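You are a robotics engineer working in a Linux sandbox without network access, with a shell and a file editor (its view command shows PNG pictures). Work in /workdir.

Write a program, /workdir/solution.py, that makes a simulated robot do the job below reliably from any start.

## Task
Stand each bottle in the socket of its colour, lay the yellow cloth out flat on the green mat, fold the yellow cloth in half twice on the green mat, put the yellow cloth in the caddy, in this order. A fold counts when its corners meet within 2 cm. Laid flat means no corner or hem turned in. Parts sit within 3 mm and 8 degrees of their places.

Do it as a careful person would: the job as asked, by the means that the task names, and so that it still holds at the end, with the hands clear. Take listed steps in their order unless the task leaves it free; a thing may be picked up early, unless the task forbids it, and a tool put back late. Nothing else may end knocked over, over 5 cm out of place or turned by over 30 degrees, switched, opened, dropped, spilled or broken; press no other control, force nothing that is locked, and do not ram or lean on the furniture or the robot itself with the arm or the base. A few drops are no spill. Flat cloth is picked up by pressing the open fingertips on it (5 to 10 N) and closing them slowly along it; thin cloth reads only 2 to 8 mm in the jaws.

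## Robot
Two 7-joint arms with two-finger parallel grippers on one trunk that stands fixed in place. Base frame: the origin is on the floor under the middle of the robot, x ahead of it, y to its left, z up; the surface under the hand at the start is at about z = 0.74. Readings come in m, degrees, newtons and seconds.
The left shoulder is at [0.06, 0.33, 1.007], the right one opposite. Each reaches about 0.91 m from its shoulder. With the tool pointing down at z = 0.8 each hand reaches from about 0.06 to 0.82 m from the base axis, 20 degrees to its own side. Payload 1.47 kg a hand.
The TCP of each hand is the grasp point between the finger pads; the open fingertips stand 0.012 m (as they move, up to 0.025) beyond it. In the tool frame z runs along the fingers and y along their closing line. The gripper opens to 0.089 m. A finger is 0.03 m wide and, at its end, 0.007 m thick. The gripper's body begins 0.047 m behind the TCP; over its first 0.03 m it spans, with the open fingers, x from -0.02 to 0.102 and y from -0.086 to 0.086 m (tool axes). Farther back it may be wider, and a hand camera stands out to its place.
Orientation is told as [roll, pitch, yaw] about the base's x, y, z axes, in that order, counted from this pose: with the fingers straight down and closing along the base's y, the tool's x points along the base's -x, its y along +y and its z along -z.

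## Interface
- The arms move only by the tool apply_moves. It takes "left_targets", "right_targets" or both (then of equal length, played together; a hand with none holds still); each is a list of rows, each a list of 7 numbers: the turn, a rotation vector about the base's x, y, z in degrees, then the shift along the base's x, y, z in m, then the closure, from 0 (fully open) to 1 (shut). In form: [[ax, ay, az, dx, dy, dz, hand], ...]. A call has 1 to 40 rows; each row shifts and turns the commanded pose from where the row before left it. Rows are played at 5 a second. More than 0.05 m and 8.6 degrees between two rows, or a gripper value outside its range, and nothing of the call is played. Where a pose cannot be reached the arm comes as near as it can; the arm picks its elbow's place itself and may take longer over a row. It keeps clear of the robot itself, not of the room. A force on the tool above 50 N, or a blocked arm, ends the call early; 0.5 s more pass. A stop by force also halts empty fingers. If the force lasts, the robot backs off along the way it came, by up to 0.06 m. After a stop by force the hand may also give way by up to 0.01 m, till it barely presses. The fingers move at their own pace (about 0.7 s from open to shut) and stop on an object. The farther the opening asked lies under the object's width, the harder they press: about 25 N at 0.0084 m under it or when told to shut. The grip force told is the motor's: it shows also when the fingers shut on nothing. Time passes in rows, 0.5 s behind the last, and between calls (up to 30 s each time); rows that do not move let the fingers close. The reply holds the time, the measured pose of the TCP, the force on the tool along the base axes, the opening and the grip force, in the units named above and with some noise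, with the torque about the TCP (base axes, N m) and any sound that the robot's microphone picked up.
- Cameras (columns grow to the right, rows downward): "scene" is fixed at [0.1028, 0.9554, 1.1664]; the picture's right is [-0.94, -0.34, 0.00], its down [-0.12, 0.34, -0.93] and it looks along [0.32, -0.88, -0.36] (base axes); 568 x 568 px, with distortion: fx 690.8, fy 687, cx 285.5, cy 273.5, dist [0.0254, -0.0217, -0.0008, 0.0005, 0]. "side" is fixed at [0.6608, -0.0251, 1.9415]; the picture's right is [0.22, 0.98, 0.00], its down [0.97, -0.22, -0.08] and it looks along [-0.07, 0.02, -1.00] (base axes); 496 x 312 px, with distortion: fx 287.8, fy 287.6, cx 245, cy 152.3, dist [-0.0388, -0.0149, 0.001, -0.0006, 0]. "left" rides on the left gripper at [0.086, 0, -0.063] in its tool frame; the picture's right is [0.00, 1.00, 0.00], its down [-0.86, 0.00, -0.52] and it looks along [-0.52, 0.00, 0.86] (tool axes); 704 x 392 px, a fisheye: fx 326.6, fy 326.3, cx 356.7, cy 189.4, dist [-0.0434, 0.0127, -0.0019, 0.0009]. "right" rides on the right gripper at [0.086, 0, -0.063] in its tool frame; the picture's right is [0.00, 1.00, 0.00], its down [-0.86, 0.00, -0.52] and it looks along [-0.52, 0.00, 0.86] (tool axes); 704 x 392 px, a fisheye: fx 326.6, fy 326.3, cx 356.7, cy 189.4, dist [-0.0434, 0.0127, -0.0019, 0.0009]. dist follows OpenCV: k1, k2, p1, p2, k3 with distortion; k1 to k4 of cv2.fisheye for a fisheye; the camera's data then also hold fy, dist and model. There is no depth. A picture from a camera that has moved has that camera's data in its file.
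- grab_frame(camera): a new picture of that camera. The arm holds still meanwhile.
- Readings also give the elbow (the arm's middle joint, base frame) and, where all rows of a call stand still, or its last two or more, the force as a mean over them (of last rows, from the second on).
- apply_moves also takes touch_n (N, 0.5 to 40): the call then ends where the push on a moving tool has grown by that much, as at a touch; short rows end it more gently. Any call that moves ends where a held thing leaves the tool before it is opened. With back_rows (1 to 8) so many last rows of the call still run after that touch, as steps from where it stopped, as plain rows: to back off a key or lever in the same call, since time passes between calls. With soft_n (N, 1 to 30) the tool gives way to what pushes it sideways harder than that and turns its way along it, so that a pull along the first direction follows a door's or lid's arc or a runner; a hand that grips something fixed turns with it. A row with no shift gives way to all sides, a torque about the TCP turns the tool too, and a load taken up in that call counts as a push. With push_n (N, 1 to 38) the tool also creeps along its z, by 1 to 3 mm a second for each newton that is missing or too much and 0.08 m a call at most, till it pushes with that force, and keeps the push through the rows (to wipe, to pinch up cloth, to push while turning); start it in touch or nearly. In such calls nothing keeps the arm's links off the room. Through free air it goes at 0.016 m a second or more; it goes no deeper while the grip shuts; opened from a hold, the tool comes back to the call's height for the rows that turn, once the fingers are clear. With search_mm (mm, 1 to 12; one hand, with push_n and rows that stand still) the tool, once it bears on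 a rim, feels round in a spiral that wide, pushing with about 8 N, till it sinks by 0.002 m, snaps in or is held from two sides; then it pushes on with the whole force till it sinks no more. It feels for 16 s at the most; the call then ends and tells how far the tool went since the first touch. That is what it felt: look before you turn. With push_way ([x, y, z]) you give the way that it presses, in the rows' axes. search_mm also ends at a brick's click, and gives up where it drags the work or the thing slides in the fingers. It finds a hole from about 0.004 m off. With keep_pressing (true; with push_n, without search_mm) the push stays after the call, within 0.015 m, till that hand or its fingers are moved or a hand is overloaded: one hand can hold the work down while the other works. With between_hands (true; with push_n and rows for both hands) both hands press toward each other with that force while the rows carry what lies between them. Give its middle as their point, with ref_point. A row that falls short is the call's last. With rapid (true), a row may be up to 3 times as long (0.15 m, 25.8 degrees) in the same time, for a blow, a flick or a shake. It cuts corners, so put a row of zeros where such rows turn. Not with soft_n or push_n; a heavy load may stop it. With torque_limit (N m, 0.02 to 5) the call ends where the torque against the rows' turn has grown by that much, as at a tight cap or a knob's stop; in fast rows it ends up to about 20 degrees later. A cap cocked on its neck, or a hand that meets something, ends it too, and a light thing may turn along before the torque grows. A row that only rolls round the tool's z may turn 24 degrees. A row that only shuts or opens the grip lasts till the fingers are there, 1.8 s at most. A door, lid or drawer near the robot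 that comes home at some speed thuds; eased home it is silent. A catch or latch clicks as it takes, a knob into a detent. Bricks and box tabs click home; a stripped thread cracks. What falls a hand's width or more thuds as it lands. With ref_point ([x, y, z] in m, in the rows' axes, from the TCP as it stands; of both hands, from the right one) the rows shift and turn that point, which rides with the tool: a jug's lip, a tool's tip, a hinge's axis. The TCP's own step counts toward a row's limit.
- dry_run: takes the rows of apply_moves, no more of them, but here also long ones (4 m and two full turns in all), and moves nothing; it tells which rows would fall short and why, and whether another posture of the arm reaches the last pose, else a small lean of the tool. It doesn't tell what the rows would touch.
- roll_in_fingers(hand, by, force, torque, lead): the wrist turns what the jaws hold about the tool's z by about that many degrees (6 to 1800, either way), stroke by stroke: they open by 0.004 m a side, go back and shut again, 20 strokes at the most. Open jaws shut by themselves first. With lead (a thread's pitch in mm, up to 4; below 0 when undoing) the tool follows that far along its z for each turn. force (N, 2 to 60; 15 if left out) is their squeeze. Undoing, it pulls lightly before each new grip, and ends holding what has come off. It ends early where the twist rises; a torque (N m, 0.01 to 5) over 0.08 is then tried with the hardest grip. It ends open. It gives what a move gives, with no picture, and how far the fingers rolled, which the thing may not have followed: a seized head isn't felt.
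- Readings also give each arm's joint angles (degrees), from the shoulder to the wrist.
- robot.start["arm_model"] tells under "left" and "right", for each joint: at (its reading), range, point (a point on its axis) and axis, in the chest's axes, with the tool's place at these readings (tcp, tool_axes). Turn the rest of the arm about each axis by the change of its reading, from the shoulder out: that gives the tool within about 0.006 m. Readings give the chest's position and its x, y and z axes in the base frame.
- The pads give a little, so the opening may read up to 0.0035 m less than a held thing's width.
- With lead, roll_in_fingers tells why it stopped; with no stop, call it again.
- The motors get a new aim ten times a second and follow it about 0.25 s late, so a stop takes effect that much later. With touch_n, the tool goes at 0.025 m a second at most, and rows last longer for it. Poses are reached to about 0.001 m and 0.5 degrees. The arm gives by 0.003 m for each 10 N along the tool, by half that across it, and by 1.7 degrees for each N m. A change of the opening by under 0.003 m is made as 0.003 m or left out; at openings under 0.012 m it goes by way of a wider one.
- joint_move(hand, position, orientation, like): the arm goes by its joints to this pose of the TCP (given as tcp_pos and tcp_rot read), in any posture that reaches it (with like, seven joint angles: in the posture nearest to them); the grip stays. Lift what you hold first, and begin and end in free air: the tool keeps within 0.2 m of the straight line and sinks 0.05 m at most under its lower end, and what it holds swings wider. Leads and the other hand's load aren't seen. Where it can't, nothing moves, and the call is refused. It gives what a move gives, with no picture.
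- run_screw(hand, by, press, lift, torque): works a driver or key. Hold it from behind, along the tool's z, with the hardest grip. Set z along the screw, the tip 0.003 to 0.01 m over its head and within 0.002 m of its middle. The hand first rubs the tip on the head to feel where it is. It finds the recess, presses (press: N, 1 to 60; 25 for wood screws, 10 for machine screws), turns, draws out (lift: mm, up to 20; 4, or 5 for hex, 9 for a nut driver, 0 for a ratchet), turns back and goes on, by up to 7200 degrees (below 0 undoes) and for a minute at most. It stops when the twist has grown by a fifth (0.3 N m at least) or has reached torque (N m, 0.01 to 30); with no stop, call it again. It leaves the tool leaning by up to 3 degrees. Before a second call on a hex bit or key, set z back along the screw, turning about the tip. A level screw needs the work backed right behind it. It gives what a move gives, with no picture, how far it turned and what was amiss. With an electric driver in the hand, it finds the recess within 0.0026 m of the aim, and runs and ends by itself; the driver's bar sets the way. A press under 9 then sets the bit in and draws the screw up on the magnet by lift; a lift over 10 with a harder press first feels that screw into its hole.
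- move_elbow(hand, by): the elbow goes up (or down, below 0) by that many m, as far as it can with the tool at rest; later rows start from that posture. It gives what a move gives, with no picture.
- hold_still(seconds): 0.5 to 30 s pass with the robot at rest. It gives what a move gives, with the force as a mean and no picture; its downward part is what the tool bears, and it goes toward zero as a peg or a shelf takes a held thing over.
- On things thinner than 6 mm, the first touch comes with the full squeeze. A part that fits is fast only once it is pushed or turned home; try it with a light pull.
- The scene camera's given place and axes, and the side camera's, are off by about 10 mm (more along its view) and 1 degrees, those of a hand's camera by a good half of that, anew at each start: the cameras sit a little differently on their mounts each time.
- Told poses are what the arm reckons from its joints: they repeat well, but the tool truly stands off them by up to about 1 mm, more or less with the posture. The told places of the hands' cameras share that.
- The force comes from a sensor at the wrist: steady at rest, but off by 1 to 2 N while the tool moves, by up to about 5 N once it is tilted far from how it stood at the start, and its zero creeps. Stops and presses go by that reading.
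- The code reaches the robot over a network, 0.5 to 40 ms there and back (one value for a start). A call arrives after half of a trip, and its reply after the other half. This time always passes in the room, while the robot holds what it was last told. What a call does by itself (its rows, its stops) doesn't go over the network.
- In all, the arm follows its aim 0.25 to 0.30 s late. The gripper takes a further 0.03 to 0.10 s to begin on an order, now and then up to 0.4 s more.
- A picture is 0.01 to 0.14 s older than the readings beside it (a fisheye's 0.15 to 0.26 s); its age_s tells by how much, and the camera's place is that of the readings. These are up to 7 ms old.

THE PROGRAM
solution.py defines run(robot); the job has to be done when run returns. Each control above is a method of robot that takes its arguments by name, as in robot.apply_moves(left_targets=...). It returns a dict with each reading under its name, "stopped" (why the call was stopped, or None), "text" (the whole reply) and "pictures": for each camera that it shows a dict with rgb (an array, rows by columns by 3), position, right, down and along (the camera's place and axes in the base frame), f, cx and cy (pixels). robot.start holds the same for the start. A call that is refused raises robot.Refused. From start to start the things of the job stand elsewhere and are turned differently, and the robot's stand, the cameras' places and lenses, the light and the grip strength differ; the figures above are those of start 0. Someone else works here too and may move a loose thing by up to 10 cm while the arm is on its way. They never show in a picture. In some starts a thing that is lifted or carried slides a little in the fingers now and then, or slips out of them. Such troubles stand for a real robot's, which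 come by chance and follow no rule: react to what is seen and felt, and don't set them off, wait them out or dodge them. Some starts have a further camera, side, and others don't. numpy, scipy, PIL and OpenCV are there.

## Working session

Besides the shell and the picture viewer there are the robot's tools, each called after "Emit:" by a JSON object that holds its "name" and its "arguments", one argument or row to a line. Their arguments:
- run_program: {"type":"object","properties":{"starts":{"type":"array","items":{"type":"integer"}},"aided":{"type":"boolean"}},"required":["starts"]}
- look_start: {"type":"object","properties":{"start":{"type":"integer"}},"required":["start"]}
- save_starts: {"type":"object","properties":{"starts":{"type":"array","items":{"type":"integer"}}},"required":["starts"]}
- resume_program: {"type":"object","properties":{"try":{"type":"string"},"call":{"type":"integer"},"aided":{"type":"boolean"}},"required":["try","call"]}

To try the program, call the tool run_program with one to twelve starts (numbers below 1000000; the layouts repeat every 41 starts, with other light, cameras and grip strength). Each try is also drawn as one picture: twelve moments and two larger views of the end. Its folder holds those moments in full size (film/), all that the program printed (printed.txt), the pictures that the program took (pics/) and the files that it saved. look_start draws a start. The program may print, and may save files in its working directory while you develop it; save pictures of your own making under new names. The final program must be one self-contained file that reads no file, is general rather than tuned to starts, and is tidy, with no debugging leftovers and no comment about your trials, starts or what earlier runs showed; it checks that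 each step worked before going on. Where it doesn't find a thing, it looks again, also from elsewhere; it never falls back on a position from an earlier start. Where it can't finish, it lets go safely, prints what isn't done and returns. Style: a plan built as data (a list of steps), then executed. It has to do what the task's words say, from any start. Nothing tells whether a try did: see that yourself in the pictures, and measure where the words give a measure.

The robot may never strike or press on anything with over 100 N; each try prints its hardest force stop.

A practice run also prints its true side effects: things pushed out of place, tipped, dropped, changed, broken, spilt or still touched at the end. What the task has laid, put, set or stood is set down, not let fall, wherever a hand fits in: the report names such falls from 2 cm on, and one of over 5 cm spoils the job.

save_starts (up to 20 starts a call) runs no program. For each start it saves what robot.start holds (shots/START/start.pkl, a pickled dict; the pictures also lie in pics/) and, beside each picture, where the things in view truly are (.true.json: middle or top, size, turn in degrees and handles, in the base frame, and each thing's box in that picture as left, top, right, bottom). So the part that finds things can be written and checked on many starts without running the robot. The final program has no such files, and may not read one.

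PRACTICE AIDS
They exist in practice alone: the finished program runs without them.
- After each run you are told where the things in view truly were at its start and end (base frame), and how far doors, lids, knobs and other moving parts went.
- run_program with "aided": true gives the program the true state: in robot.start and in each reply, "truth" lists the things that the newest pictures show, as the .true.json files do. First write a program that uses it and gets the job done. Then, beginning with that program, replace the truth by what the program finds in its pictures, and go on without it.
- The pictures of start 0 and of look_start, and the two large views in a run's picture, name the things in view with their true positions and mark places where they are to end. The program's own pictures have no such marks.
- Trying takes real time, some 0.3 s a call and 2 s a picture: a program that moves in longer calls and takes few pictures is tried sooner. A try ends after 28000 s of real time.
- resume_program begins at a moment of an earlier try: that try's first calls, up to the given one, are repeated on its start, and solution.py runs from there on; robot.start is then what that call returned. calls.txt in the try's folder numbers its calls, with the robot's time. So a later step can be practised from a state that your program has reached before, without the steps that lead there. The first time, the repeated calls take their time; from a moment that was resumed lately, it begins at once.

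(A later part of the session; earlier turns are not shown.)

```bash
cd /workdir; cat dev/src/70_plan.py dev/src/45_room.py
```

```text
# ---------------------------------------------------------------- the plan

@dataclass(frozen=True)
class Step:
    name: str
    do: Callable                            # one try at it
    done: Callable                          # whether it has worked, by what was last seen
    tries: int


PLAN = (
    Step("stand each bottle in its socket", stand_bottle, bottles_stand, 20),
    Step("make room for the cloth", make_room, has_room, 5),
    Step("lay the cloth out flat", flatten, lies_flat, 20),
    Step("pull the cloth square", pull_square, lies_square, 10),
    Step("fold the cloth in half", fold_first, folded_once, 6),
    Step("turn the folded strip", turn_strip, lies_lengthwise, 10),
    Step("fold the cloth in half again", fold_second, quartered, 8),
    Step("even out the corners", even_out, folded_twice, 6),
    Step("put the cloth in the caddy", stow, stowed, 6),
    Step("put the caddy back in its place", put_caddy_back, caddy_is_back, 5),
)


def let_go_safely(job, failures):
    """Sets down what the hands hold and takes them up."""
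    arms = job.arms
    last = next((h for h in HANDS if arms.holds(h)), "left")
    for hand in (OTHER[last], last):
        pose = arms.pose(hand)
        with suppress(*failures):
            if hand == last and arms.holds(hand):
                if arms.gap(hand) > 0.018:
                    arms.go({hand: replace(pose, tip=at(pose.tip, RIM))}, step=0.005, touch_n=4)
                elif pose.tip[2] > TABLE + 0.04:
                    job.rest(OTHER[hand])
                    drape(job, hand)
        with suppress(*failures):
            if arms.asked_gap[hand] == 0:
                arms.set_gap([hand], min(arms.gap(hand) + 0.02, OPEN), rest=1)
            job.rise(hand)


def look_over(job, failures):
    """Looks for what is not known, and at the cloth once the bottles stand. Tells whether all was found."""
    for _ in range(4):
        try:
            if len(job.bottles) < len(BOTTLES):
                survey(job)
            if bottles_stand(job):
                job.look_at_cloth()
            return True
        except failures as trouble:
            print(f"Looking again: {trouble}")
            let_go_safely(job, failures)
    return False


def next_step(job, index):
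    """Goes on past the steps that have worked, or back to one whose result is gone."""
    if not bottles_stand(job):
        return 0
    while index < len(PLAN) and PLAN[index].done(job):
        index += 1
    while 0 < index < len(PLAN) and not PLAN[index - 1].done(job):
        index -= 1
    return index


def run(robot):
    job, failures = Job(robot), (Trouble, robot.Refused)
    index, tries = 0, Counter()
    while look_over(job, failures):
        index = next_step(job, index)
        if index == len(PLAN) or tries[index] == PLAN[index].tries:
            break
        tries[index] += 1
        try:
            PLAN[index].do(job)
        except failures as trouble:
            print(f"Trouble at '{PLAN[index].name}': {trouble}")
            let_go_safely(job, failures)
    for step in PLAN[index:]:
        print(f"Not done: {step.name}")


# ---------------------------------------------------------------- making room

FREE_WALLS = (vec(-0.107, 0.0), vec(0.0, 0.118))        # the middles of the tray's walls that no socket stands at
CADDY_WEIGHT = vec(0.06, -0.05)                         # its centre of mass with the bottles in their sockets
LANE_WIDTH = CLOTH + 0.10


def wall_grips(job, way):
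    """Hands and poses astride a wall of the tray, in line with the caddy's weight, the best first."""
    local = turned(way, -job.caddy[2])
    wall = max(FREE_WALLS, key=lambda w: abs(unit(w) @ local))
    normal = unit(wall)
    in_line = CADDY_WEIGHT + local * ((wall - CADDY_WEIGHT) @ normal) / (local @ normal)
    bottles, options = bottle_points(job.bottles), []
    for along in np.linspace(-0.07, 0.07, 15):
        spot = wall + along * across(normal)
        tip = at(in_caddy(job.caddy, spot), RIM - 0.012)
        near_cloth = job.cloth.covers(tip[:2] + 0.025 * heading(np.arange(0, 360, 30))).any()
        for hand in HANDS:
            for yaw in bearing(across(normal)) + job.caddy[2] + np.arange(-720, 720, 180):
                pose = Pose(tip, yaw, gap=0.02)
                ends = (pose, pose.shifted(np.append(way, 0)))
                if yaw_fits(hand, pose, 40) and all(slack(hand, p) > 0 for p in ends) and clearance(pose, bottles) > 0.006:
                    astray = max(abs(p.tip[1] - np.clip(p.tip[1], *OWN_SIDE[hand])) for p in ends)
                    cost = norm(spot - in_line) + astray + 0.1 * near_cloth + 1e-4 * abs(yaw - easy_yaw(hand, tip))
                    options.append((cost, hand, pose))
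    return [option[1:] for option in sorted(options, key=lambda o: o[0])]


def slide_caddy(job, way):
    """Takes the caddy by its wall, slides it that far and looks where it has come to."""
    arms, grips_found = job.arms, wall_grips(job, way)
    if not grips_found:
        raise Trouble("the hands can't get at the caddy's wall")
    hand, pose = grips_found[0]
    job.rest(OTHER[hand])
    job.rise(hand, height=HOVER)
    end = pose.shifted(np.append(way, 0))
    arms.tuck(hand, [above(hand, pose), pose, end])
    arms.go({hand: [above(hand, pose), pose.shifted(0.03 * UP)]})
    if arms.meets(hand, pose, 4):
        raise Trouble("the hand met something at the caddy's wall")
    arms.set_gap([hand], 0.0)
    job.bottles = {}
    arms.go({hand: replace(end, gap=0.0)}, step=0.006, rest=1)
    arms.set_gap([hand], pose.gap)
    arms.go({hand: [end.shifted(0.04 * UP), above(hand, end)]})
    job.caddy = job.caddy + np.append(way, 0)
    job.look_at_caddy(hand)


def room_wanted(job):
    """How far to the right the caddy has to go to leave the cloth a lane."""
    ys = caddy_corners(job.caddy)[:, 1]
    return min(ys.max() - (job.mat[1][1] - LANE_WIDTH), ys.min() - job.mat[0][1] + 0.003)


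def make_room(job):
    job.home = job.caddy if job.home is None else job.home
    slide_caddy(job, vec(0, -room_wanted(job)))


def has_room(job):
    return room_wanted(job) < 0.012


def put_caddy_back(job):
    slide_caddy(job, (job.home - job.caddy)[:2])


def caddy_is_back(job):
    return stowed(job) and (job.home is None or norm((job.home - job.caddy)[:2]) < 0.015)
```

```bash
cd /workdir; cat dev/src/10_core.py
```

```text
"""Stand the bottles in their sockets, spread the cloth, fold it twice and put it in the caddy."""
from collections import Counter
from contextlib import suppress
from dataclasses import dataclass, field, replace
from itertools import permutations
from typing import Callable

import cv2
import numpy as np
from scipy import ndimage
from scipy.optimize import least_squares
from scipy.spatial.transform import Rotation

TABLE = 0.74
UP = np.array([0.0, 0.0, 1.0])
HANDS = ("left", "right")
SIDE = {"left": 1, "right": -1}
OTHER = {"left": "right", "right": "left"}
SHOULDER = {"left": np.array([0.06, 0.33, 1.007]), "right": np.array([0.06, -0.33, 1.007])}
ELBOW_OUT = {"left": 0.6, "right": 0.40}    # how far to its side each elbow may swing
ELBOW_LOW = 1.02                            # with the elbow that high the forearm clears the bottles
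JOINT_MARGINS = (30, 6, 45, 6, 6, 6, 6)     # how far from its ends each joint is kept
HOVER = 0.145                               # fingertips that high clear every bottle
OPEN = 0.089
TIP = 0.025                                 # from the TCP to the tips of the shut fingers
FINGERS_DOWN = np.diag([-1.0, 1.0, -1.0])


class Trouble(Exception):
    """A step did not come out as it should."""


# ---------------------------------------------------------------- geometry

def vec(*values):
    return np.array(values, float)


def norm(v):
    return np.linalg.norm(v, axis=-1)


def unit(v):
    v = np.asarray(v, float)
    return v / np.maximum(norm(v), 1e-12)[..., None]


def heading(degrees):
    a = np.radians(degrees)
    return np.stack([np.cos(a), np.sin(a)], axis=-1)


def bearing(v):
    return float(np.degrees(np.arctan2(v[1], v[0])))


def across(v):
    """The level vector a quarter turn to the left of v."""
    return np.stack([-v[..., 1], v[..., 0]], axis=-1)


def turned(points, degrees):
    c, s = heading(degrees)
    return np.asarray(points, float) @ np.array([[c, s], [-s, c]])


def at(xy, height=0.0):
    """Points that far above the table."""
    xy = np.asarray(xy, float)[..., :2]
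    return np.concatenate([xy, np.zeros(xy.shape[:-1] + (1,)) + TABLE + height], axis=-1)


def wrap(degrees, middle=0.0):
    return (degrees - middle + 180.0) % 360.0 - 180.0 + middle


def to_segment(points, a, b):
    """Distances of points from the segment a-b."""
    t = np.clip((points - a) @ (b - a) / max((b - a) @ (b - a), 1e-12), 0, 1)
    return norm(points - a - t[..., None] * (b - a))


def tilt(lean):
    """The turn that points downward fingers toward this level way, by its length in degrees."""
    return Rotation.from_rotvec([lean[1], -lean[0], 0.0], degrees=True)


@dataclass
class Pose:
    """Place of the shut fingertips, turn about the vertical, the level way in which the
    fingers lean (its length in degrees) and the opening (None: as it is)."""
    tip: np.ndarray
    yaw: float
    lean: np.ndarray = field(default_factory=lambda: np.zeros(2))
    gap: float = None

    @classmethod
    def of(cls, tip, turn, near_yaw, gap=None):
        """The pose of a hand turned so from fingers down; its yaw is counted near the one given."""
        along = turn.apply(-UP)
        lean = unit(along[:2]) * np.degrees(np.arccos(np.clip(-along[2], -1, 1)))
        return cls(tip, wrap(bearing((tilt(-lean) * turn).apply([1.0, 0.0, 0.0])), near_yaw), lean, gap)

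    @property
    def turn(self):
        return tilt(self.lean) * Rotation.from_euler("z", self.yaw, degrees=True)

    @property
    def axes(self):
        return self.turn.as_matrix() @ FINGERS_DOWN

    @property
    def tcp(self):
        return self.tip - TIP * self.axes[:, 2]

    def shifted(self, by, **changes):
        return replace(self, tip=self.tip + by, **changes)

    def toward(self, other, t):
        return Pose(self.tip + t * (other.tip - self.tip), self.yaw + t * (other.yaw - self.yaw),
                    self.lean + t * (other.lean - self.lean), self.gap + t * (other.gap - self.gap))


def extension(hand, pose):
    """The distance from the shoulder to the wrist at this pose."""
    along = pose.axes[:, 2]
    flange = pose.tcp - 0.247 * along - SHOULDER[hand]
    way = unit(flange) - 0.2 * UP
    return norm(flange - 0.076 * unit(way - along * (way @ along)))


def slack(hand, pose):
    """How much farther the arm could stretch or fold at this pose."""
    length = extension(hand, pose)
    return min(0.632 - length, length - 0.18)


def reachable(hand, pose):
    """The pose with as little lean, away from the shoulder or toward it, added as the arm needs."""
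    outward = unit(pose.tip[:2] - SHOULDER[hand][:2]) * np.sign(extension(hand, pose) - 0.4)
    for extra in range(60):
        leaning = replace(pose, lean=pose.lean + extra * outward)
        if slack(hand, leaning) > 0:
            break
    return leaning


def gripper_boxes(gap):
    """Boxes that hold one half of the gripper, in the tool's axes."""
    half = (gap or 0.0) / 2
    return np.array([((-0.015, half, -0.030), (0.015, half + 0.011, TIP)),
                     ((-0.016, half, -0.047), (0.016, half + 0.030, -0.030)),
                     ((-0.020, 0.0, -0.130), (0.020, half + 0.048, -0.047)),
                     ((-0.038, 0.0, -0.300), (0.038, 0.055, -0.050)),
                     ((0.0, 0.0, -0.130), (0.105, 0.030, -0.047)),
                     ((-0.062, 0.0, -0.130), (0.0, 0.030, -0.083))])


def gripper_points(pose):
    """Points all over the gripper at this pose."""
    shares = np.moveaxis(np.mgrid[0:1:3j, 0:1:2j, 0:1:4j], 0, -1).reshape(-1, 1, 3)
    low, high = np.moveaxis(gripper_boxes(pose.gap), 1, 0)
    points = (low + shares * (high - low)).reshape(-1, 3)
    return pose.tcp + np.vstack([points, points * (1, -1, 1)]) @ pose.axes.T


def clearance(pose, points):
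    """The least distance between the gripper at this pose and these points."""
    q = (points - pose.tcp) @ pose.axes
    q[:, 1] = abs(q[:, 1])
    boxes = gripper_boxes(pose.gap)
    beyond = np.maximum(boxes[:, 0] - q[:, None], q[:, None] - boxes[:, 1])
    return float((norm(beyond.clip(0)) + beyond.max(axis=2).clip(None, 0)).min(initial=1.0))


def easy_yaw(hand, tip):
    """The yaw at which the last joint stands in the middle of its range."""
    return bearing(tip[:2] - SHOULDER[hand][:2]) + 180.0 * SIDE[hand]


def yaw_fits(hand, pose, margin=15.0):
    return abs(pose.yaw - easy_yaw(hand, pose.tip)) < 180.0 - margin


# ---------------------------------------------------------------- cameras

MAT_RGB = vec(104, 120, 97)


def white_balance(rgb):
    """The gains that give the mat, the greenest of the picture's large patches, its usual colour."""
    pixels = cv2.blur(rgb.astype(np.float32), (5, 5))[::3, ::3].reshape(-1, 3)
    pixels = pixels[(pixels.min(axis=1) > 25) & (pixels.max(axis=1) < 245)] / MAT_RGB
    tints = np.log(pixels[:, ::2] / pixels[:, 1:2])
    counts = ndimage.gaussian_filter(np.histogram2d(*tints.T, bins=50, range=[(-0.5, 0.5)] * 2)[0], 1.0)
    greenest = np.argwhere((counts == ndimage.maximum_filter(counts, 5)) & (counts >= 0.25 * counts.max()))[0]
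    red, blue = np.median(tints[norm(tints + 0.49 - 0.02 * greenest) < 0.05], axis=0)
    return np.exp(-vec(red, 0, blue))


class View:
    """A picture with its camera. mount corrects the told camera: a turn and a shift in its axes."""

    def __init__(self, picture, mount, gains):
        self.rgb = np.ascontiguousarray(np.uint8((picture["rgb"] * gains).round().clip(0, 255)))
        u, _, vt = np.linalg.svd(np.array([picture[k] for k in ("right", "down", "along")], float).T)
        self.told_axes, self.told_place = u @ vt, np.array(picture["position"], float)
        self.focus = vec(picture["f"], picture.get("fy", picture["f"]))
        self.centre = vec(picture["cx"], picture["cy"])
        self.dist = np.array(picture["dist"], float)
        self.mount = mount
        hsv = cv2.cvtColor(cv2.GaussianBlur(self.rgb, (0, 0), 0.7).astype(np.float32) / 255, cv2.COLOR_RGB2HSV)
        self.hue, self.sat, self.val = cv2.split(hsv)
        self.mat = (abs(self.hue - 118) < 52) & (self.sat > 0.08) & (self.sat < 0.36) & (self.val > 0.2)
        self.mat_rgb = np.median(self.rgb[self.mat], axis=0) if self.mat.sum() > 2000 else MAT_RGB
        self.mat_level = self.mat_rgb.max() / 255

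    @property
    def axes(self):
        return self.told_axes @ Rotation.from_rotvec(self.mount[:3]).as_matrix()

    @property
    def place(self):
        return self.told_place + self.told_axes @ self.mount[3:]

    def project(self, points):
        q = (np.asarray(points, float) - self.place) @ self.axes
        r = np.hypot(q[..., 0], q[..., 1]) + 1e-12
        t = np.minimum(np.arctan2(r, q[..., 2]), 1.6)
        stretch = t * (1 + t * t * np.polyval(self.dist[::-1], t * t)) / r
        return q[..., :2] * stretch[..., None] * self.focus + self.centre

    def rays(self, pixels):
        n = (np.asarray(pixels, float) - self.centre) / self.focus
        t = seen = np.maximum(norm(n), 1e-9)
        for _ in range(6):
            t = seen / (1 + t * t * np.polyval(self.dist[::-1], t * t))
        q = np.concatenate([n * (np.sin(t) / seen)[..., None], np.cos(t)[..., None]], axis=-1)
        return q @ self.axes.T

    def hit(self, pixels, height=0.0):
        rays = self.rays(pixels)
        return self.place + rays * ((TABLE + height - self.place[2]) / rays[..., 2])[..., None]

    def inside(self, pixels):
        rows, columns = self.hue.shape
        return ((pixels > 2) & (pixels < (columns - 3, rows - 3))).all(axis=-1) & (norm(pixels - self.centre) < 340)

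    def clear(self, pixels):
        """Which pixels lie inside and are not hidden by the hand's own, nearly shut fingers."""
        below = pixels[..., 1] - self.centre[1] - 20
        wedge = (below > 0) & (abs(pixels[..., 0] - self.centre[0]) < 70 + 0.5 * below + 2 * (below - 110).clip(0))
        return self.inside(pixels) & ~wedge

    def tones(self):
        """How much more red and how much less blue than the mat each pixel is."""
        tone = np.log((cv2.GaussianBlur(self.rgb.astype(np.float32), (0, 0), 0.7) + 4) / (self.mat_rgb + 4))
        return tone[..., 0] - tone[..., 1], tone[..., 1] - tone[..., 2]

    def colour(self, hue):
        """How much each pixel is of that strong hue (None: white), from 0 to 1."""
        if hue is None:
            bright = np.clip((self.val * (1 - self.sat) / self.mat_level - 0.85) / 0.25, 0, 1)
            return bright * np.clip((0.36 - self.sat) / 0.08, 0, 1) * ~self.mat
        width = 7 if 15 < hue < 60 else 15
        near = np.clip((width + 4 - abs(wrap(self.hue - hue))) / 4, 0, 1)
        return near * np.clip((self.sat - (0.58 if 15 < hue < 60 else 0.38)) / 0.08, 0, 1) * (self.val > 0.1)


def sample(image, pixels):
    """The image at these pixels (any shape of at least two axes); 0 outside."""
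    if not pixels.size:
        return np.zeros(pixels.shape[:-1] + image.shape[2:])
    grid = pixels.reshape(-1, pixels.shape[-2], 2).astype(np.float32)
    out = cv2.remap(image.astype(np.float32), grid[..., 0], grid[..., 1], cv2.INTER_LINEAR)
    return out.reshape(pixels.shape[:-1] + image.shape[2:])


class Grid:
    """A level raster over the table: rows along x, columns along y."""

    def __init__(self, low, high, cell):
        self.low, self.cell = np.asarray(low, float), cell
        self.shape = tuple(int(n) for n in np.round((np.asarray(high) - self.low) / cell))
        self.xy = self.low + cell * np.moveaxis(np.indices(self.shape), 0, -1)

    def index(self, xy):
        return (np.asarray(xy)[..., :2] - self.low) / self.cell

    def read(self, image, xy, outside=0.0):
        index = np.moveaxis(self.index(xy), -1, 0)
        values = ndimage.map_coordinates(image.astype(float), index.reshape(2, -1), order=1, cval=outside)
        return values.reshape(index.shape[1:])

    def ring_mean(self, image, inner, outer):
        n = int(outer / self.cell) + 1
        r = self.cell * np.hypot(*np.mgrid[-n:n + 1, -n:n + 1])
        kernel = ((r >= inner) & (r <= outer)).astype(np.float32)
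        return cv2.filter2D(image.astype(np.float32), -1, kernel / kernel.sum())

    def peak(self, image):
        index = np.unravel_index(np.argmax(image), self.shape)
        return self.xy[index].copy(), float(image[index])


# ---------------------------------------------------------------- arms

class Chain:
    """An arm's joints, to foresee which postures a way of the hand leads through."""

    def __init__(self, hand, model, chest):
        self.hand = hand
        self.zero, self.range = np.array(model["at"]), np.array(model["range"])
        self.points, self.lines = np.array(model["point"]) + chest, unit(model["axis"])
        self.tcp, self.axes = np.array(model["tcp"]) + chest, np.array(model["tool_axes"]).T

    def solve(self, angles):
        """The TCP, the tool's axes, the Jacobian, and the places of the elbow and of its housing."""
        turn, shift, points, lines = np.eye(3), np.zeros(3), [], []
        for point, line, angle in zip(self.points, self.lines, np.radians(angles - self.zero)):
            points.append(turn @ point + shift)
            lines.append(turn @ line)
            turn = turn @ cv2.Rodrigues(line * angle)[0]
            shift = points[-1] - turn @ point
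        tcp = turn @ self.tcp + shift
        jacobian = np.hstack([np.cross(lines, tcp - np.array(points)), lines]).T
        return tcp, turn @ self.axes, jacobian, np.array([points[3], points[3] - 0.095 * lines[3]])

    def track(self, angles, tcp, axes):
        for _ in range(2):
            here, turn, jacobian, _ = self.solve(angles)
            miss = np.append(tcp - here, cv2.Rodrigues(axes @ turn.T)[0])
            angles = angles + np.degrees(jacobian.T @ np.linalg.solve(jacobian @ jacobian.T + 1e-5 * np.eye(6), miss))
        return angles

    def swivels(self, start):
        """Other postures for the same pose of the tool, that the joints reach with the tool straying and sinking little."""
        tcp, axes = self.solve(start)[:2]
        mirrored = self.track(wrap(start * vec(1, -1, 1, 1, 1, 1, 1) + vec(180, 0, 180, 0, 0, 0, 0)), tcp, axes)
        ends = [(angles, sign * np.linalg.svd(self.solve(angles)[2])[2][-1]) for angles in (start, mirrored) for sign in (1, -1)]
        for _ in range(24):
            for k, (angles, way) in enumerate(ends):
                free = np.linalg.svd(self.solve(angles)[2])[2][-1]
                way = free * np.sign(free @ way)
                ends[k] = angles, _ = self.track(angles + 12 * way, tcp, axes), way
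                strays = np.array([self.solve(start + t * (angles - start))[0] - tcp for t in (0.25, 0.5, 0.75)])
                if norm(strays).max() < 0.09 and -strays[:, 2].min() < max(tcp[2] - TIP - TABLE - HOVER, 0.008):
                    yield angles

    def strains(self, angles, path):
        """For each pose: above 0 where a joint comes to its end, or the elbow too far in, out or down."""
        side = SIDE[self.hand]
        for pose in path:
            angles = self.track(angles, pose.tcp, pose.axes)
            beyond = (np.maximum(angles - self.range[:, 1], self.range[:, 0] - angles) + JOINT_MARGINS).max()
            elbow = self.solve(angles)[3]
            inward = min(0.17, 0.2 + 0.4 * side * pose.tcp[1]) - side * elbow[0, 1]
            outward = (side * elbow[:, 1]).max() - ELBOW_OUT[self.hand]
            yield max(outward, 0.3 * inward, ELBOW_LOW - elbow[:, 2].min(), 0.001 * beyond)

    def rate(self, angles, path):
        """For how many poses of the path the arm stays unstrained, and how much it has to spare just after them."""
        worst = np.maximum.accumulate(list(self.strains(angles, path)))
        count = int((worst <= 0).sum() * (worst[:3].max() <= 0))
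        return count, -worst[min(count + 2, len(path) - 1)]

    def best_posture(self, angles, path):
        """The posture from which the arm gets farthest along the path unstrained (None: this one)."""
        best, rating = None, self.rate(angles, path)
        if rating[0] < len(path):
            rating = (rating[0], rating[1] + 0.005)
            for other in self.swivels(angles):
                rating, best = max((rating, best), (self.rate(other, path), other), key=lambda option: option[0])
                if rating > (len(path), 0.015):
                    break
        return best


def between(start, goal, count):
    goal = replace(goal, gap=start.gap) if goal.gap is None else goal
    return [start.toward(goal, k / count) for k in range(1, count + 1)]


def rows_needed(start, goal, step, turn):
    swing = np.hypot(goal.yaw - start.yaw, norm(goal.lean - start.lean))
    return max(1, int(np.ceil(max(norm(goal.tip - start.tip) / step, swing / turn))))


class Arms:
    """Moves the hands through poses and takes their pictures."""

    def __init__(self, robot):
        self.robot, self.reply = robot, robot.start
        self.asked_gap = {h: 0.0 if self.reply[h + "_finger_force"] > 2 else min(self.gap(h), OPEN) for h in HANDS}
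        self.mount, self.gains = {h: np.zeros(6) for h in HANDS}, {}
        self.chain = {h: Chain(h, robot.start["arm_model"][h], robot.start["chest position"]) for h in HANDS}

    def angles(self, hand):
        return np.array(self.reply[hand + "_joint angles"])

    def gap(self, hand):
        return self.reply[hand + "_finger_gap"]

    def holds(self, hand):
        return self.asked_gap[hand] == 0 and self.gap(hand) > 0.0005

    def pose(self, hand):
        turn = Rotation.from_euler("xyz", self.reply[hand + "_tcp_rot"], degrees=True)
        tip = np.array(self.reply[hand + "_tcp_pos"]) + TIP * turn.apply(-UP)
        return Pose.of(tip, turn, easy_yaw(hand, tip) + SIDE[hand] * self.angles(hand)[6], self.asked_gap[hand])

    @property
    def touched(self):
        return "as was asked" in self.reply["text"]

    @property
    def lost(self):
        return "left the tool" in self.reply["text"]

    def play(self, rows, **options):
        """Plays rows (turn, shift, opening) for each hand, until they end or are stopped."""
        count = len(next(iter(rows.values())))
        for first in range(0, count, 40):
            part = {h: r[first:first + 40] for h, r in rows.items()}
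            targets = {h + "_targets": [[*map(float, row[:6]), float(np.clip(1 - row[6] / OPEN, 0, 1))] for row in r]
                       for h, r in part.items()}
            self.reply = self.robot.apply_moves(**targets, **options)
            self.asked_gap.update({h: r[-1][6] for h, r in part.items()})
            if self.reply["stopped"]:
                if not (self.touched or self.lost or "search_mm" in options):
                    raise Trouble(self.reply["stopped"])
                return
            if "would meet" in self.reply["text"] or "out of reach" in self.reply["text"]:
                raise Trouble("an arm fell short of its way")

    def paths(self, ways, step, turn):
        """The poses, row by row and all hands in step, from where the hands are through their ways."""
        ways = {h: w if isinstance(w, list) else [w] for h, w in ways.items()}
        paths = {h: [self.pose(h)] for h in ways}
        for goals in zip(*ways.values()):
            count = max(rows_needed(paths[h][-1], goal, step, turn) for h, goal in zip(ways, goals))
            for h, goal in zip(ways, goals):
                paths[h] += between(paths[h][-1], goal, count)
        return paths

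    def follow(self, paths, rest=0, **options):
        rows = {h: [[*Rotation.from_matrix(b.axes @ a.axes.T).as_rotvec(degrees=True), *(b.tcp - a.tcp), b.gap]
                    for a, b in zip(path, path[1:])] for h, path in paths.items()}
        self.play({h: r + [[0] * 6 + [r[-1][6]]] * rest for h, r in rows.items()}, **options)

    def go(self, ways, step=0.04, turn=7.5, **options):
        """Takes each hand through its poses, and rests for so many rows."""
        self.follow(self.paths(ways, step, turn), **options)

    def meets(self, hand, pose, force, step=0.005):
        """Goes to the pose, feeling for things in the way. A touch counts when a second try confirms it."""
        for _ in range(2):
            self.go({hand: pose}, step=step, touch_n=force)
            if not self.touched:
                return False
        return True

    def tuck(self, hand, way):
        """In free air: swings the elbow to where it stays tucked in along that way. Tells for how many rows it does."""
        chain, path = self.chain[hand], self.paths({hand: way}, 0.05, 12)[hand][1:]
        posture = chain.best_posture(self.angles(hand), path)
        if posture is not None:
            with suppress(self.robot.Refused):
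                self.reply = self.robot.joint_move(hand=hand, position=self.reply[hand + "_tcp_pos"],
                                                   orientation=self.reply[hand + "_tcp_rot"], like=posture.tolist())
        return chain.rate(self.angles(hand), path)[0]

    def travel(self, ways, rest=0):
        """go, for empty hands in free air: in as many legs as it takes to keep the elbows tucked in."""
        paths = self.paths(ways, 0.04, 7.5)
        while len(next(iter(paths.values()))) > 1:
            count = max(min(self.tuck(hand, path[1:]) for hand, path in paths.items()), 3)
            last = count + 1 >= len(next(iter(paths.values())))
            self.follow({h: path[:count + 1] for h, path in paths.items()}, rest=rest * last)
            paths = {h: path[count:] for h, path in paths.items()}

    def set_gap(self, hands, gap, rest=0):
        self.play({h: [[0] * 6 + [gap]] * (1 + rest) for h in hands})

    def look(self, hand):
        picture = self.robot.grab_frame(camera=hand)["pictures"][hand]
        if hand not in self.gains:
            self.gains[hand] = white_balance(picture["rgb"])
        return View(picture, self.mount[hand], self.gains[hand])

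    def viewpoint(self, hand, xy, height, yaw, lean=22.0, gap=OPEN):
        """A pose, the fingers that high, from which the hand's camera looks at xy."""
        pose = Pose(at(xy, height), yaw, -lean * heading(yaw), gap)
        for _ in range(3):
            leaning = reachable(hand, pose)
            camera = leaning.tcp + leaning.axes @ vec(0.086, 0, -0.063)
            along = leaning.axes @ vec(-0.45, 0, 0.89)
            miss = np.asarray(xy) - (camera + along * (TABLE - camera[2]) / along[2])[:2]
            pose = pose.shifted(np.append(0.7 * miss, 0))
        return reachable(hand, pose)
```

```bash
cd /workdir; cat dev/src/25_cloth.py dev/src/30_job.py dev/src/40_bottles.py
```

```text
# ---------------------------------------------------------------- seeing the mat and the cloth

CLOTH = 0.31                                # the length of the cloth's hems
MAT = vec(0.54, 0.75)


def largest(mask):
    labels, count = ndimage.label(mask)
    return labels == 1 + np.argmax(np.bincount(labels.ravel(), minlength=2)[1:]) if count else mask


def find_mat(views):
    """The mat's near right and far left corners, by its near and left edges, or None."""
    grid = Grid((0.1, -0.5), (1.0, 0.7), 0.003)
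    seen = np.zeros(grid.shape, bool)
    for view in views:
        red, yellow = view.tones()
        pixels = view.project(at(grid.xy))
        seen |= (sample(np.hypot(red, yellow) < 0.09, pixels) > 0.5) & view.inside(pixels)
    xy = grid.xy[largest(ndimage.binary_opening(seen, iterations=3))]
    if len(xy) * grid.cell ** 2 < 0.08:
        return None
    near_right = vec(np.percentile(xy[:, 0], 0.5) - 0.002, np.percentile(xy[:, 1], 99.5) + 0.002 - MAT[1])
    return near_right, near_right + MAT


def yellow_share(view, xy, radius):
    """How much of the mat round xy shows yellow."""
    spots = xy + radius * np.linspace(0.2, 1, 5)[:, None, None] * heading(np.arange(0, 360, 30))
    return float((sample(view.tones()[1], view.project(at(spots))) > 0.4).mean())


def fit_line(points):
    """A point on the best line through these points, its direction from first to last, and the largest miss."""
    middle = points.mean(axis=0)
    way = np.linalg.svd(points - middle, full_matrices=False)[2][0]
    way = way * np.sign(way @ (points[-1] - points[0]) or 1)
    return middle, way, float(abs((points - middle) @ across(way)).max())


def crossing(first, second):
    (a, u, _), (b, v, _) = first, second
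    return a + u * ((b - a) @ across(v)) / (u @ across(v) or 1e-9)


@dataclass
class Corner:
    """A point of the cloth's outline that may be one of its own corners."""
    place: np.ndarray
    inward: np.ndarray
    angle: float
    index: int                              # along the outline
    promise: float


class Cloth:
    """The cloth's footprint: the spots that the nearest view shows yellow, where the others roughly agree.
    jersey holds spots of the red one that lies on the mat too."""
    STEP = 0.002

    def __init__(self, views, mat, height=0.002):
        self.grid = grid = Grid((0.1, -0.35), (0.95, 0.8), 0.0015)
        on_mat = ((grid.xy > mat[0] + 0.008) & (grid.xy < mat[1] - 0.008)).all(axis=-1)
        nearest, mask, agreed = np.full(grid.shape, 9.0), np.zeros(grid.shape, bool), np.ones(grid.shape, bool)
        jersey = np.zeros(grid.shape, bool)
        for view in views:
            pixels = view.project(at(grid.xy, height))
            red, yellow, light = (sample(image, pixels) for image in (*view.tones(), view.val))
            own = (yellow > 0.40) | ndimage.binary_erosion(on_mat & (red > 0.18) & (yellow > 0.08))
            own &= (red > 0.02) & (red < 0.34 + 0.17 * yellow) & (light > 0.1)
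            distance = np.where(view.clear(pixels), norm(grid.xy - view.place[:2]), 9.0)
            mask = np.where(distance < nearest, own, mask)
            jersey = np.where(distance < nearest, on_mat & (red > 0.75) & (yellow < 0.5), jersey)
            agreed &= ndimage.binary_dilation(own | (distance > 0.5), iterations=4)
            nearest = np.minimum(nearest, distance)
        unseen = nearest > 1
        self.jersey = grid.xy[::5, ::5][largest(ndimage.binary_opening(jersey, iterations=2))[::5, ::5]]
        self.mask = ndimage.binary_fill_holes(largest(ndimage.binary_opening(mask & agreed)))
        self.area = self.mask.sum() * grid.cell ** 2
        self.found = self.area > 0.06 * CLOTH ** 2
        if self.found:
            self.whole = not (ndimage.binary_dilation(self.mask, iterations=2) & unseen).any()
            self.middle = grid.xy[self.mask].mean(axis=0)
            self.outline = self.trace()
            back, ahead = (unit(np.roll(self.outline, k, axis=0) - self.outline) for k in (10, -10))
            self.angles = np.degrees(np.arctan2((across(ahead) * back).sum(axis=1), (ahead * back).sum(axis=1))) % 360

    def trace(self):
        """The outline in even steps, counterclockwise."""
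        contour = max(cv2.findContours(np.uint8(self.mask), cv2.RETR_EXTERNAL, cv2.CHAIN_APPROX_NONE)[0], key=len)
        points = self.grid.low + self.grid.cell * contour[:, 0, ::-1]
        points = points if cv2.contourArea(np.float32(points), True) > 0 else points[::-1]
        points = ndimage.gaussian_filter1d(points, 0.8, axis=0, mode="wrap")
        points = np.vstack([points, points[:1]])
        run = np.append(0, np.cumsum(norm(np.diff(points, axis=0))))
        steps = np.arange(0, run[-1] - self.STEP / 2, self.STEP)
        return np.column_stack([np.interp(steps, run, points[:, k]) for k in (0, 1)])

    def stretch(self, index, start, end):
        """The outline between two distances from one of its points."""
        count = round(abs(end - start) / self.STEP) + 1
        return self.outline[(index + np.round(np.linspace(start, end, count) / self.STEP).astype(int)) % len(self.outline)]

    def covers(self, xy):
        return self.grid.read(self.mask, xy) > 0.5

    def corners(self):
        """The outline's sharp, outward turns, counterclockwise."""
        angle, found = self.angles, []
        for index in np.flatnonzero((angle == ndimage.minimum_filter1d(angle, 21, mode="wrap")) & (angle < 140)):
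            sides = [fit_line(self.stretch(index, 0.006 * sign, 0.04 * sign)) for sign in (1, -1)]
            opening = (bearing(sides[1][1]) - bearing(sides[0][1])) % 360
            blunt = norm(crossing(*sides) - self.outline[index]) * np.sin(np.radians(min(opening, 90) / 2))
            doubt = (max(opening - 95, 0) / 20 + max(80 - opening, 0) / 60 + min(blunt / 0.004, 2)
                     + min(max(side[2] for side in sides) / 0.004, 1))
            found.append(Corner(self.outline[index], heading(bearing(sides[0][1]) + opening / 2), opening, index, 3 - doubt))
        return found

    def hem_promise(self, first, second):
        """How much the outline from one corner on to another looks like one hem."""
        angles = np.roll(self.angles, -first.index)[:(second.index - first.index) % len(self.angles)]
        length, span = len(angles) * self.STEP, norm(second.place - first.place)
        kinks = (abs(angles[10:-10] - 175) - 15).clip(0).sum() / 10
        return 8 * min(span, CLOTH) - 30 * max(span - CLOTH - 0.015, 0) - 15 * max(length - CLOTH - 0.02, 0) - kinks / 30

    def box(self):
        """The corners, counterclockwise, of the four straight sides that fit the outline."""
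        corners = cv2.boxPoints(cv2.minAreaRect(np.float32(self.outline * 1000))).astype(float) / 1000
        corners = corners if cv2.contourArea(np.float32(corners), True) > 0 else corners[::-1]
        for reach in (0.03, 0.012):
            lines = []
            for a, b in zip(corners, np.roll(corners, -1, axis=0)):
                along, aside = (self.outline - a) @ unit(b - a), (self.outline - a) @ across(unit(b - a))
                near = np.flatnonzero((abs(along / norm(b - a) - 0.5) < 0.38) & (abs(aside) < reach))
                lines.append(fit_line(self.outline[near[np.argsort(along[near])]] if len(near) > 15 else np.array([a, b])))
            corners = np.array([crossing(lines[k - 1], lines[k]) for k in range(4)])
        return corners

    def length_way(self):
        box = self.box()
        return unit(max(box - np.roll(box, 1, axis=0), key=norm))

    def flaw(self):
        """How far the outline is off its box at the worst."""
        box = self.box()
        rim = np.vstack([np.linspace(a, b, 100, endpoint=False) for a, b in zip(box, np.roll(box, -1, axis=0))])
        apart = norm(rim[:, None] - self.outline)
        return max(apart.min(axis=0).max(), apart.min(axis=1).max())

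    def corner_flaws(self):
        """The corners of its box, each with how far the cloth stays off it."""
        return [(corner, norm(self.outline - corner).min()) for corner in self.box()]

    def sides(self):
        """The lengths of its box's sides, the shortest first."""
        box = self.box()
        return np.sort(norm(box - np.roll(box, 1, axis=0)))

    def fits(self, width, length, under, over, flaw):
        """Whether it is a rectangle of that size, within these bounds."""
        beyond = self.sides() - (width, width, length, length)
        return self.whole and ((-under < beyond) & (beyond < over)).all() and self.flaw() < flaw


# ---------------------------------------------------------------- the job

OWN_SIDE = {"left": (0.0, 0.6), "right": (-0.3, 0.15)}     # the y's at which a hand clears the resting one
OUTLOOKS = ((0.0, 0.0), (-0.06, -0.06), (0.05, 0.05))       # where to look from next, when a look has not done


def above(hand, pose, height=HOVER):
    return reachable(hand, replace(pose, tip=at(pose.tip, height)))


class Job:
    """What is known of the table, and the hands that work on it."""

    def __init__(self, robot):
        self.arms = Arms(robot)
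        self.mat = None
        self.caddy = None
        self.home = None                    # where the caddy stood before it was slid aside
        self.bottles = {}
        self.cloth = None
        self.jersey = np.zeros((0, 2))      # spots of the red jersey that lies on the mat too
        self.aim = None                     # where the cloth is to be looked for
        self.surveys = 0
        self.spreads = []                   # the cloth's area before each spreading
        self.laid_by = []                   # where the hands let go of it after the last one
        self.touch_ups = 0                  # how often it has been smoothed since
        self.pulls = 0                      # how often it has been pulled square since
        self.folded = False                 # whether it has been laid down folded
        self.pinches = 0                    # how often the strip has been pinched for the second fold
        self.evened = False                 # whether the corners have been evened out since
        self.scoops = 0                     # how often the folded cloth has been scooped up

    def rest_pose(self, hand):
        tip = vec(0.36, 0.46, 0.98) if hand == "left" else vec(0.27, -0.32, 1.0)
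        return Pose(tip, 180.0 * SIDE[hand], vec(0, 0), OPEN)

    def rise(self, *hands, height=0.2):
        poses = {h: self.arms.pose(h) for h in hands}
        low = {h: above(h, p, height) for h, p in poses.items() if p.tip[2] < TABLE + height - 0.005}
        if low:
            self.arms.travel(low)

    def rest(self, hand):
        if norm(self.arms.pose(hand).tip - self.rest_pose(hand).tip) > 0.02:
            self.rise(hand)
            self.arms.travel({hand: self.rest_pose(hand)})

    def look_from(self, hand, xy, height=0.2, yaw=180.0):
        self.rest(OTHER[hand])
        self.rise(hand)
        pose = self.arms.viewpoint(hand, xy, height, yaw * SIDE[hand])
        pose.tip[1] = np.clip(pose.tip[1], *OWN_SIDE[hand])
        self.arms.travel({hand: reachable(hand, pose)}, rest=2)
        return self.arms.look(hand)

    def look_with_both(self, xy, apart, gap):
        self.rise(*HANDS)
        self.arms.travel({h: self.arms.viewpoint(h, xy + vec(0, SIDE[h] * apart / 2), 0.32, 180.0 * SIDE[h], gap=gap)
                          for h in HANDS}, rest=2)
        return [self.arms.look(h) for h in HANDS]

    def look_at_caddy(self, hand):
        """Looks where the caddy is by now and which bottles stand in their sockets."""
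        self.bottles = {}
        views = [self.look_from(hand, in_caddy(self.caddy, (0.04, -0.04)), yaw=yaw) for yaw in (150, 220)]
        caddy, edges = fit_caddy(views, self.caddy)
        if edges < 120:
            raise Trouble("the caddy is not where it was")
        places = {bottle: fit_bottle(views, bottle, in_caddy(caddy, bottle.socket)) for bottle in BOTTLES}
        self.caddy, self.bottles = caddy, {bottle: xy for bottle, (xy, share) in places.items() if share > 0.35}

    def look_at_cloth(self):
        """Looks at the cloth from both hands, again and from elsewhere until all of it shows."""
        xy, self.cloth = self.mat[0] + (0.2, MAT[1] - 0.2) if self.aim is None else self.aim, None
        for aside in (*OUTLOOKS, (0.0, -0.25), (0.0, 0.0)):
            cloth = Cloth(self.look_with_both(np.clip(xy + aside, (0.34, -0.05), (0.6, 0.4)), 0.34, 0.014), self.mat)
            if len(cloth.jersey) > max(40, 0.7 * len(self.jersey)):
                self.jersey = cloth.jersey
            if cloth.found:
                self.cloth = cloth
                self.aim = xy = cloth.middle
                if cloth.whole:
                    break
        if not self.cloth:
            raise Trouble("the cloth is not to be seen")


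def survey(job):
    """Finds the mat, the caddy and the bottles, and sets the hands' cameras right by the caddy's rings."""
    aside = vec(*OUTLOOKS[job.surveys % len(OUTLOOKS)])
    job.surveys += 1
    job.bottles, job.arms.gains = {}, {}
    views = job.look_with_both(vec(0.52, 0.05) + aside, 0.4, OPEN)
    guesses = [caddy for caddy in (job.caddy, spot_caddy(views)) if caddy is not None]
    job.caddy = None
    if not guesses:
        raise Trouble("the caddy is not to be seen")
    caddy, _ = max((fit_caddy(views, guess) for guess in guesses), key=lambda fit: fit[1])
    middle = in_caddy(caddy, (0.04, -0.04)) + aside / 2
    for hand in HANDS[::-1]:
        for yaw, outward in ((250, 0.06), (165, 0.0), (85, 0.0)):
            views.append(job.look_from(hand, middle + vec(0, outward * SIDE[hand]), yaw=yaw))
    caddy, edges = fit_caddy(views, caddy, list(job.arms.mount.values()))
    job.mat = find_mat(views[:2])
    if edges < 600 or job.mat is None:
        job.arms.mount = {hand: np.zeros(6) for hand in HANDS}
        raise Trouble("the caddy or the mat is not to be seen")
    job.caddy = caddy
    job.bottles = find_bottles(views[2:], caddy[:2], 0.3)
    if len(job.bottles) < len(BOTTLES):
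        raise Trouble("a bottle is not to be seen")


# ---------------------------------------------------------------- the bottles

LOW_CARRY, HIGH_CARRY = 0.035, 0.135        # lifts that clear the caddy's rim, and the other bottles


def bottle_points(places, without=None):
    """Points all over these bottles."""
    shapes = [circles(at(xy, FLOOR), UP, np.vstack([b.profile[1::2], (b.top, 0.002)]), 12)[0]
              for b, xy in places.items() if b != without]
    return np.vstack([np.zeros((0, 3)), *shapes])


@dataclass
class Hold:
    """A hand round an upright bottle at xy, leaning about its closing line."""
    bottle: Bottle
    xy: np.ndarray
    yaw: float
    lean: float

    def pose(self, lift=0.0, shut=False):
        pose = Pose(vec(0, 0, 0), self.yaw, self.lean * heading(self.yaw), 0.0 if shut else 2 * self.bottle.radius + 0.016)
        return replace(pose, tip=at(self.xy, max(FLOOR + self.bottle.top - 0.040, 0.068) + lift) + TIP * pose.axes[:, 2])

    def toward(self, other, t):
        return replace(self, xy=self.xy + t * (other.xy - self.xy), yaw=self.yaw + t * (other.yaw - self.yaw))


def plan_carry(job, bottle, lift):
    """The hand and its holds at the bottle and at the socket that leave the most room, or None."""
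    source, target = job.bottles[bottle], in_caddy(job.caddy, bottle.socket)
    others = bottle_points(job.bottles, bottle)
    if lift < HIGH_CARRY and any(to_segment(xy, source, target) < b.radius + bottle.radius + 0.008
                                 for b, xy in job.bottles.items() if b != bottle):
        return None
    options = []
    for hand in HANDS:
        astray = max(abs(y - np.clip(y, *OWN_SIDE[hand])) for y in (source[1], target[1]))
        for lean in (0, -12, 12, -24, 24):
            ends = []
            for xy in (source, target):
                holds = [Hold(bottle, xy, yaw * SIDE[hand], lean) for yaw in range(0, 360, 15)]
                holds = [h for h in holds if yaw_fits(hand, h.pose(), 50) and slack(hand, h.pose(lift)) > 0.004]
                ends.append([(min(clearance(h.pose(), others), 0.012), h) for h in holds])
            options += [(min(a, b) + 0.1 * (a + b) - 2e-5 * abs(p.yaw - q.yaw) - 2e-4 * abs(lean) - 0.2 * astray
                         - 1e-5 * abs(p.yaw - easy_yaw(hand, source)), hand, p, q)
                        for a, p in ends[0] for b, q in ends[1] if min(a, b) > 0.002]
    for _, hand, grasp, seat in sorted(options, key=lambda o: -o[0])[:40]:
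        way = (replace(grasp.toward(seat, t).pose(lift), gap=2 * bottle.radius) for t in np.linspace(0, 1, 10))
        if all(clearance(pose, others) > 0.004 for pose in way):
            return hand, grasp, seat, lift
    return None


def seated(job, bottle):
    return bottle in job.bottles and norm(job.bottles[bottle] - in_caddy(job.caddy, bottle.socket)) < 0.005


def grips(arms, hand, bottle):
    return abs(arms.gap(hand) - 2 * bottle.radius) < 0.004


def take_bottle(job, hand, grasp, way):
    """Looks at the bottle once more from over it and grips it. Gives the hold."""
    arms, bottle = job.arms, grasp.bottle
    job.rest(OTHER[hand])
    job.rise(hand, height=HOVER)
    arms.travel({hand: above(hand, grasp.pose())}, rest=2)
    xy, share = fit_bottle([arms.look(hand)], bottle, job.bottles.pop(bottle))
    if share < 0.35 or norm(xy - grasp.xy) > 0.006:
        raise Trouble(f"the {bottle.name} bottle is not where it was")
    grasp = replace(grasp, xy=xy)
    arms.tuck(hand, [grasp.pose(), *way])
    arms.go({hand: above(hand, grasp.pose(), HOVER - 0.015)})
    if arms.meets(hand, grasp.pose(), 5):
        raise Trouble(f"the hand met something at the {bottle.name} bottle")
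    arms.set_gap([hand], 0.0)
    if not grips(arms, hand, bottle):
        raise Trouble(f"the fingers missed the {bottle.name} bottle")
    return grasp


def leave_bottle(job, hand, hold):
    """Opens, rises and looks where the bottle stands."""
    arms, pose = job.arms, replace(job.arms.pose(hand), gap=hold.pose().gap)
    arms.set_gap([hand], pose.gap, rest=2)
    arms.go({hand: [pose.shifted(0.04 * UP), above(hand, pose, max(HOVER, pose.tip[2] - TABLE + 0.04))]}, step=0.02, rest=2)
    xy, share = fit_bottle([arms.look(hand)], hold.bottle, hold.xy)
    if share > 0.35:
        job.bottles[hold.bottle] = xy


def carry_bottle(arms, hand, grasp, seat, lift):
    """Takes the bottle over its socket, gently and feeling for it. Tells whether it got there."""
    arms.go({hand: grasp.pose(lift, True)}, step=0.012, rest=1)
    legs = int(max(norm(seat.xy - grasp.xy) / 0.05, abs(seat.yaw - grasp.yaw) / 50)) + 1
    for leg in range(1, legs + 1):
        if not grips(arms, hand, grasp.bottle) or arms.meets(hand, grasp.toward(seat, leg / legs).pose(lift, True), 2.5):
            return False
    return grips(arms, hand, grasp.bottle)


def lower_bottle(arms, hand, hold):
    """Lowers the bottle until it bears. Tells whether that is as deep as the floor."""
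    if arms.meets(hand, hold.pose(-0.003, True), 3.5, 0.004) and arms.pose(hand).tip[2] > hold.pose(0.003).tip[2]:
        arms.play({hand: [[0] * 7] * 5}, push_n=5, push_way=[0, 0, -1])
    return arms.pose(hand).tip[2] < hold.pose(0.015).tip[2]


def seat_bottle(arms, hand, seat):
    """Lowers the bottle into its socket, feeling for it if it bears on the rim. Tells whether it went in."""
    if not lower_bottle(arms, hand, seat) and grips(arms, hand, seat.bottle):
        arms.play({hand: [[0] * 7] * 3}, push_n=8, push_way=[0, 0, -1], search_mm=6)
    return arms.pose(hand).tip[2] < seat.pose(0.015).tip[2]


def stand_back(job, hand, grasp, seat):
    """Stands a bottle that has slid in the fingers on the tray's floor, at the nearest place on its way."""
    arms, way, room = job.arms, seat.xy - grasp.xy, TRAY - grasp.bottle.radius - 0.012
    came = share = np.clip((arms.pose(hand).tcp[:2] - grasp.xy) @ way / (way @ way), 0, 1)
    while share > 0 and (abs(turned(grasp.toward(seat, share).xy - job.caddy[:2], -job.caddy[2])) > room).any():
        share = max(share - 0.02, 0)
    spot = grasp.toward(seat, share)
    if arms.holds(hand) and share < came:
        lift = max(arms.pose(hand).tip[2] - spot.pose().tip[2], 2 * LOW_CARRY + 0.008)
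        arms.go({hand: [grasp.toward(seat, came).pose(lift, True), spot.pose(lift, True)]}, step=0.008)
    if arms.holds(hand):
        lower_bottle(arms, hand, spot)
    leave_bottle(job, hand, spot)


def stand_bottle(job):
    """Stands the bottle that is easiest to get at in its socket."""
    arms, waiting = job.arms, [b for b in job.bottles if not seated(job, b)]
    plans = (plan_carry(job, b, lift) for lift in (LOW_CARRY, HIGH_CARRY) for b in waiting)
    hand, grasp, seat, lift = next(filter(None, plans), (None,) * 4)
    if hand is None:
        raise Trouble("the hands can't get at any bottle")
    grasp = take_bottle(job, hand, grasp, [grasp.pose(lift), seat.pose(lift), seat.pose(), above(hand, seat.pose())])
    if not (carry_bottle(arms, hand, grasp, seat, lift) and seat_bottle(arms, hand, seat)):
        stand_back(job, hand, grasp, seat)
        raise Trouble(f"the {seat.bottle.name} bottle slid in the fingers")
    leave_bottle(job, hand, seat)
    if bottles_stand(job):
        job.look_at_caddy(hand)


def bottles_stand(job):
    return all(seated(job, bottle) for bottle in BOTTLES)
```

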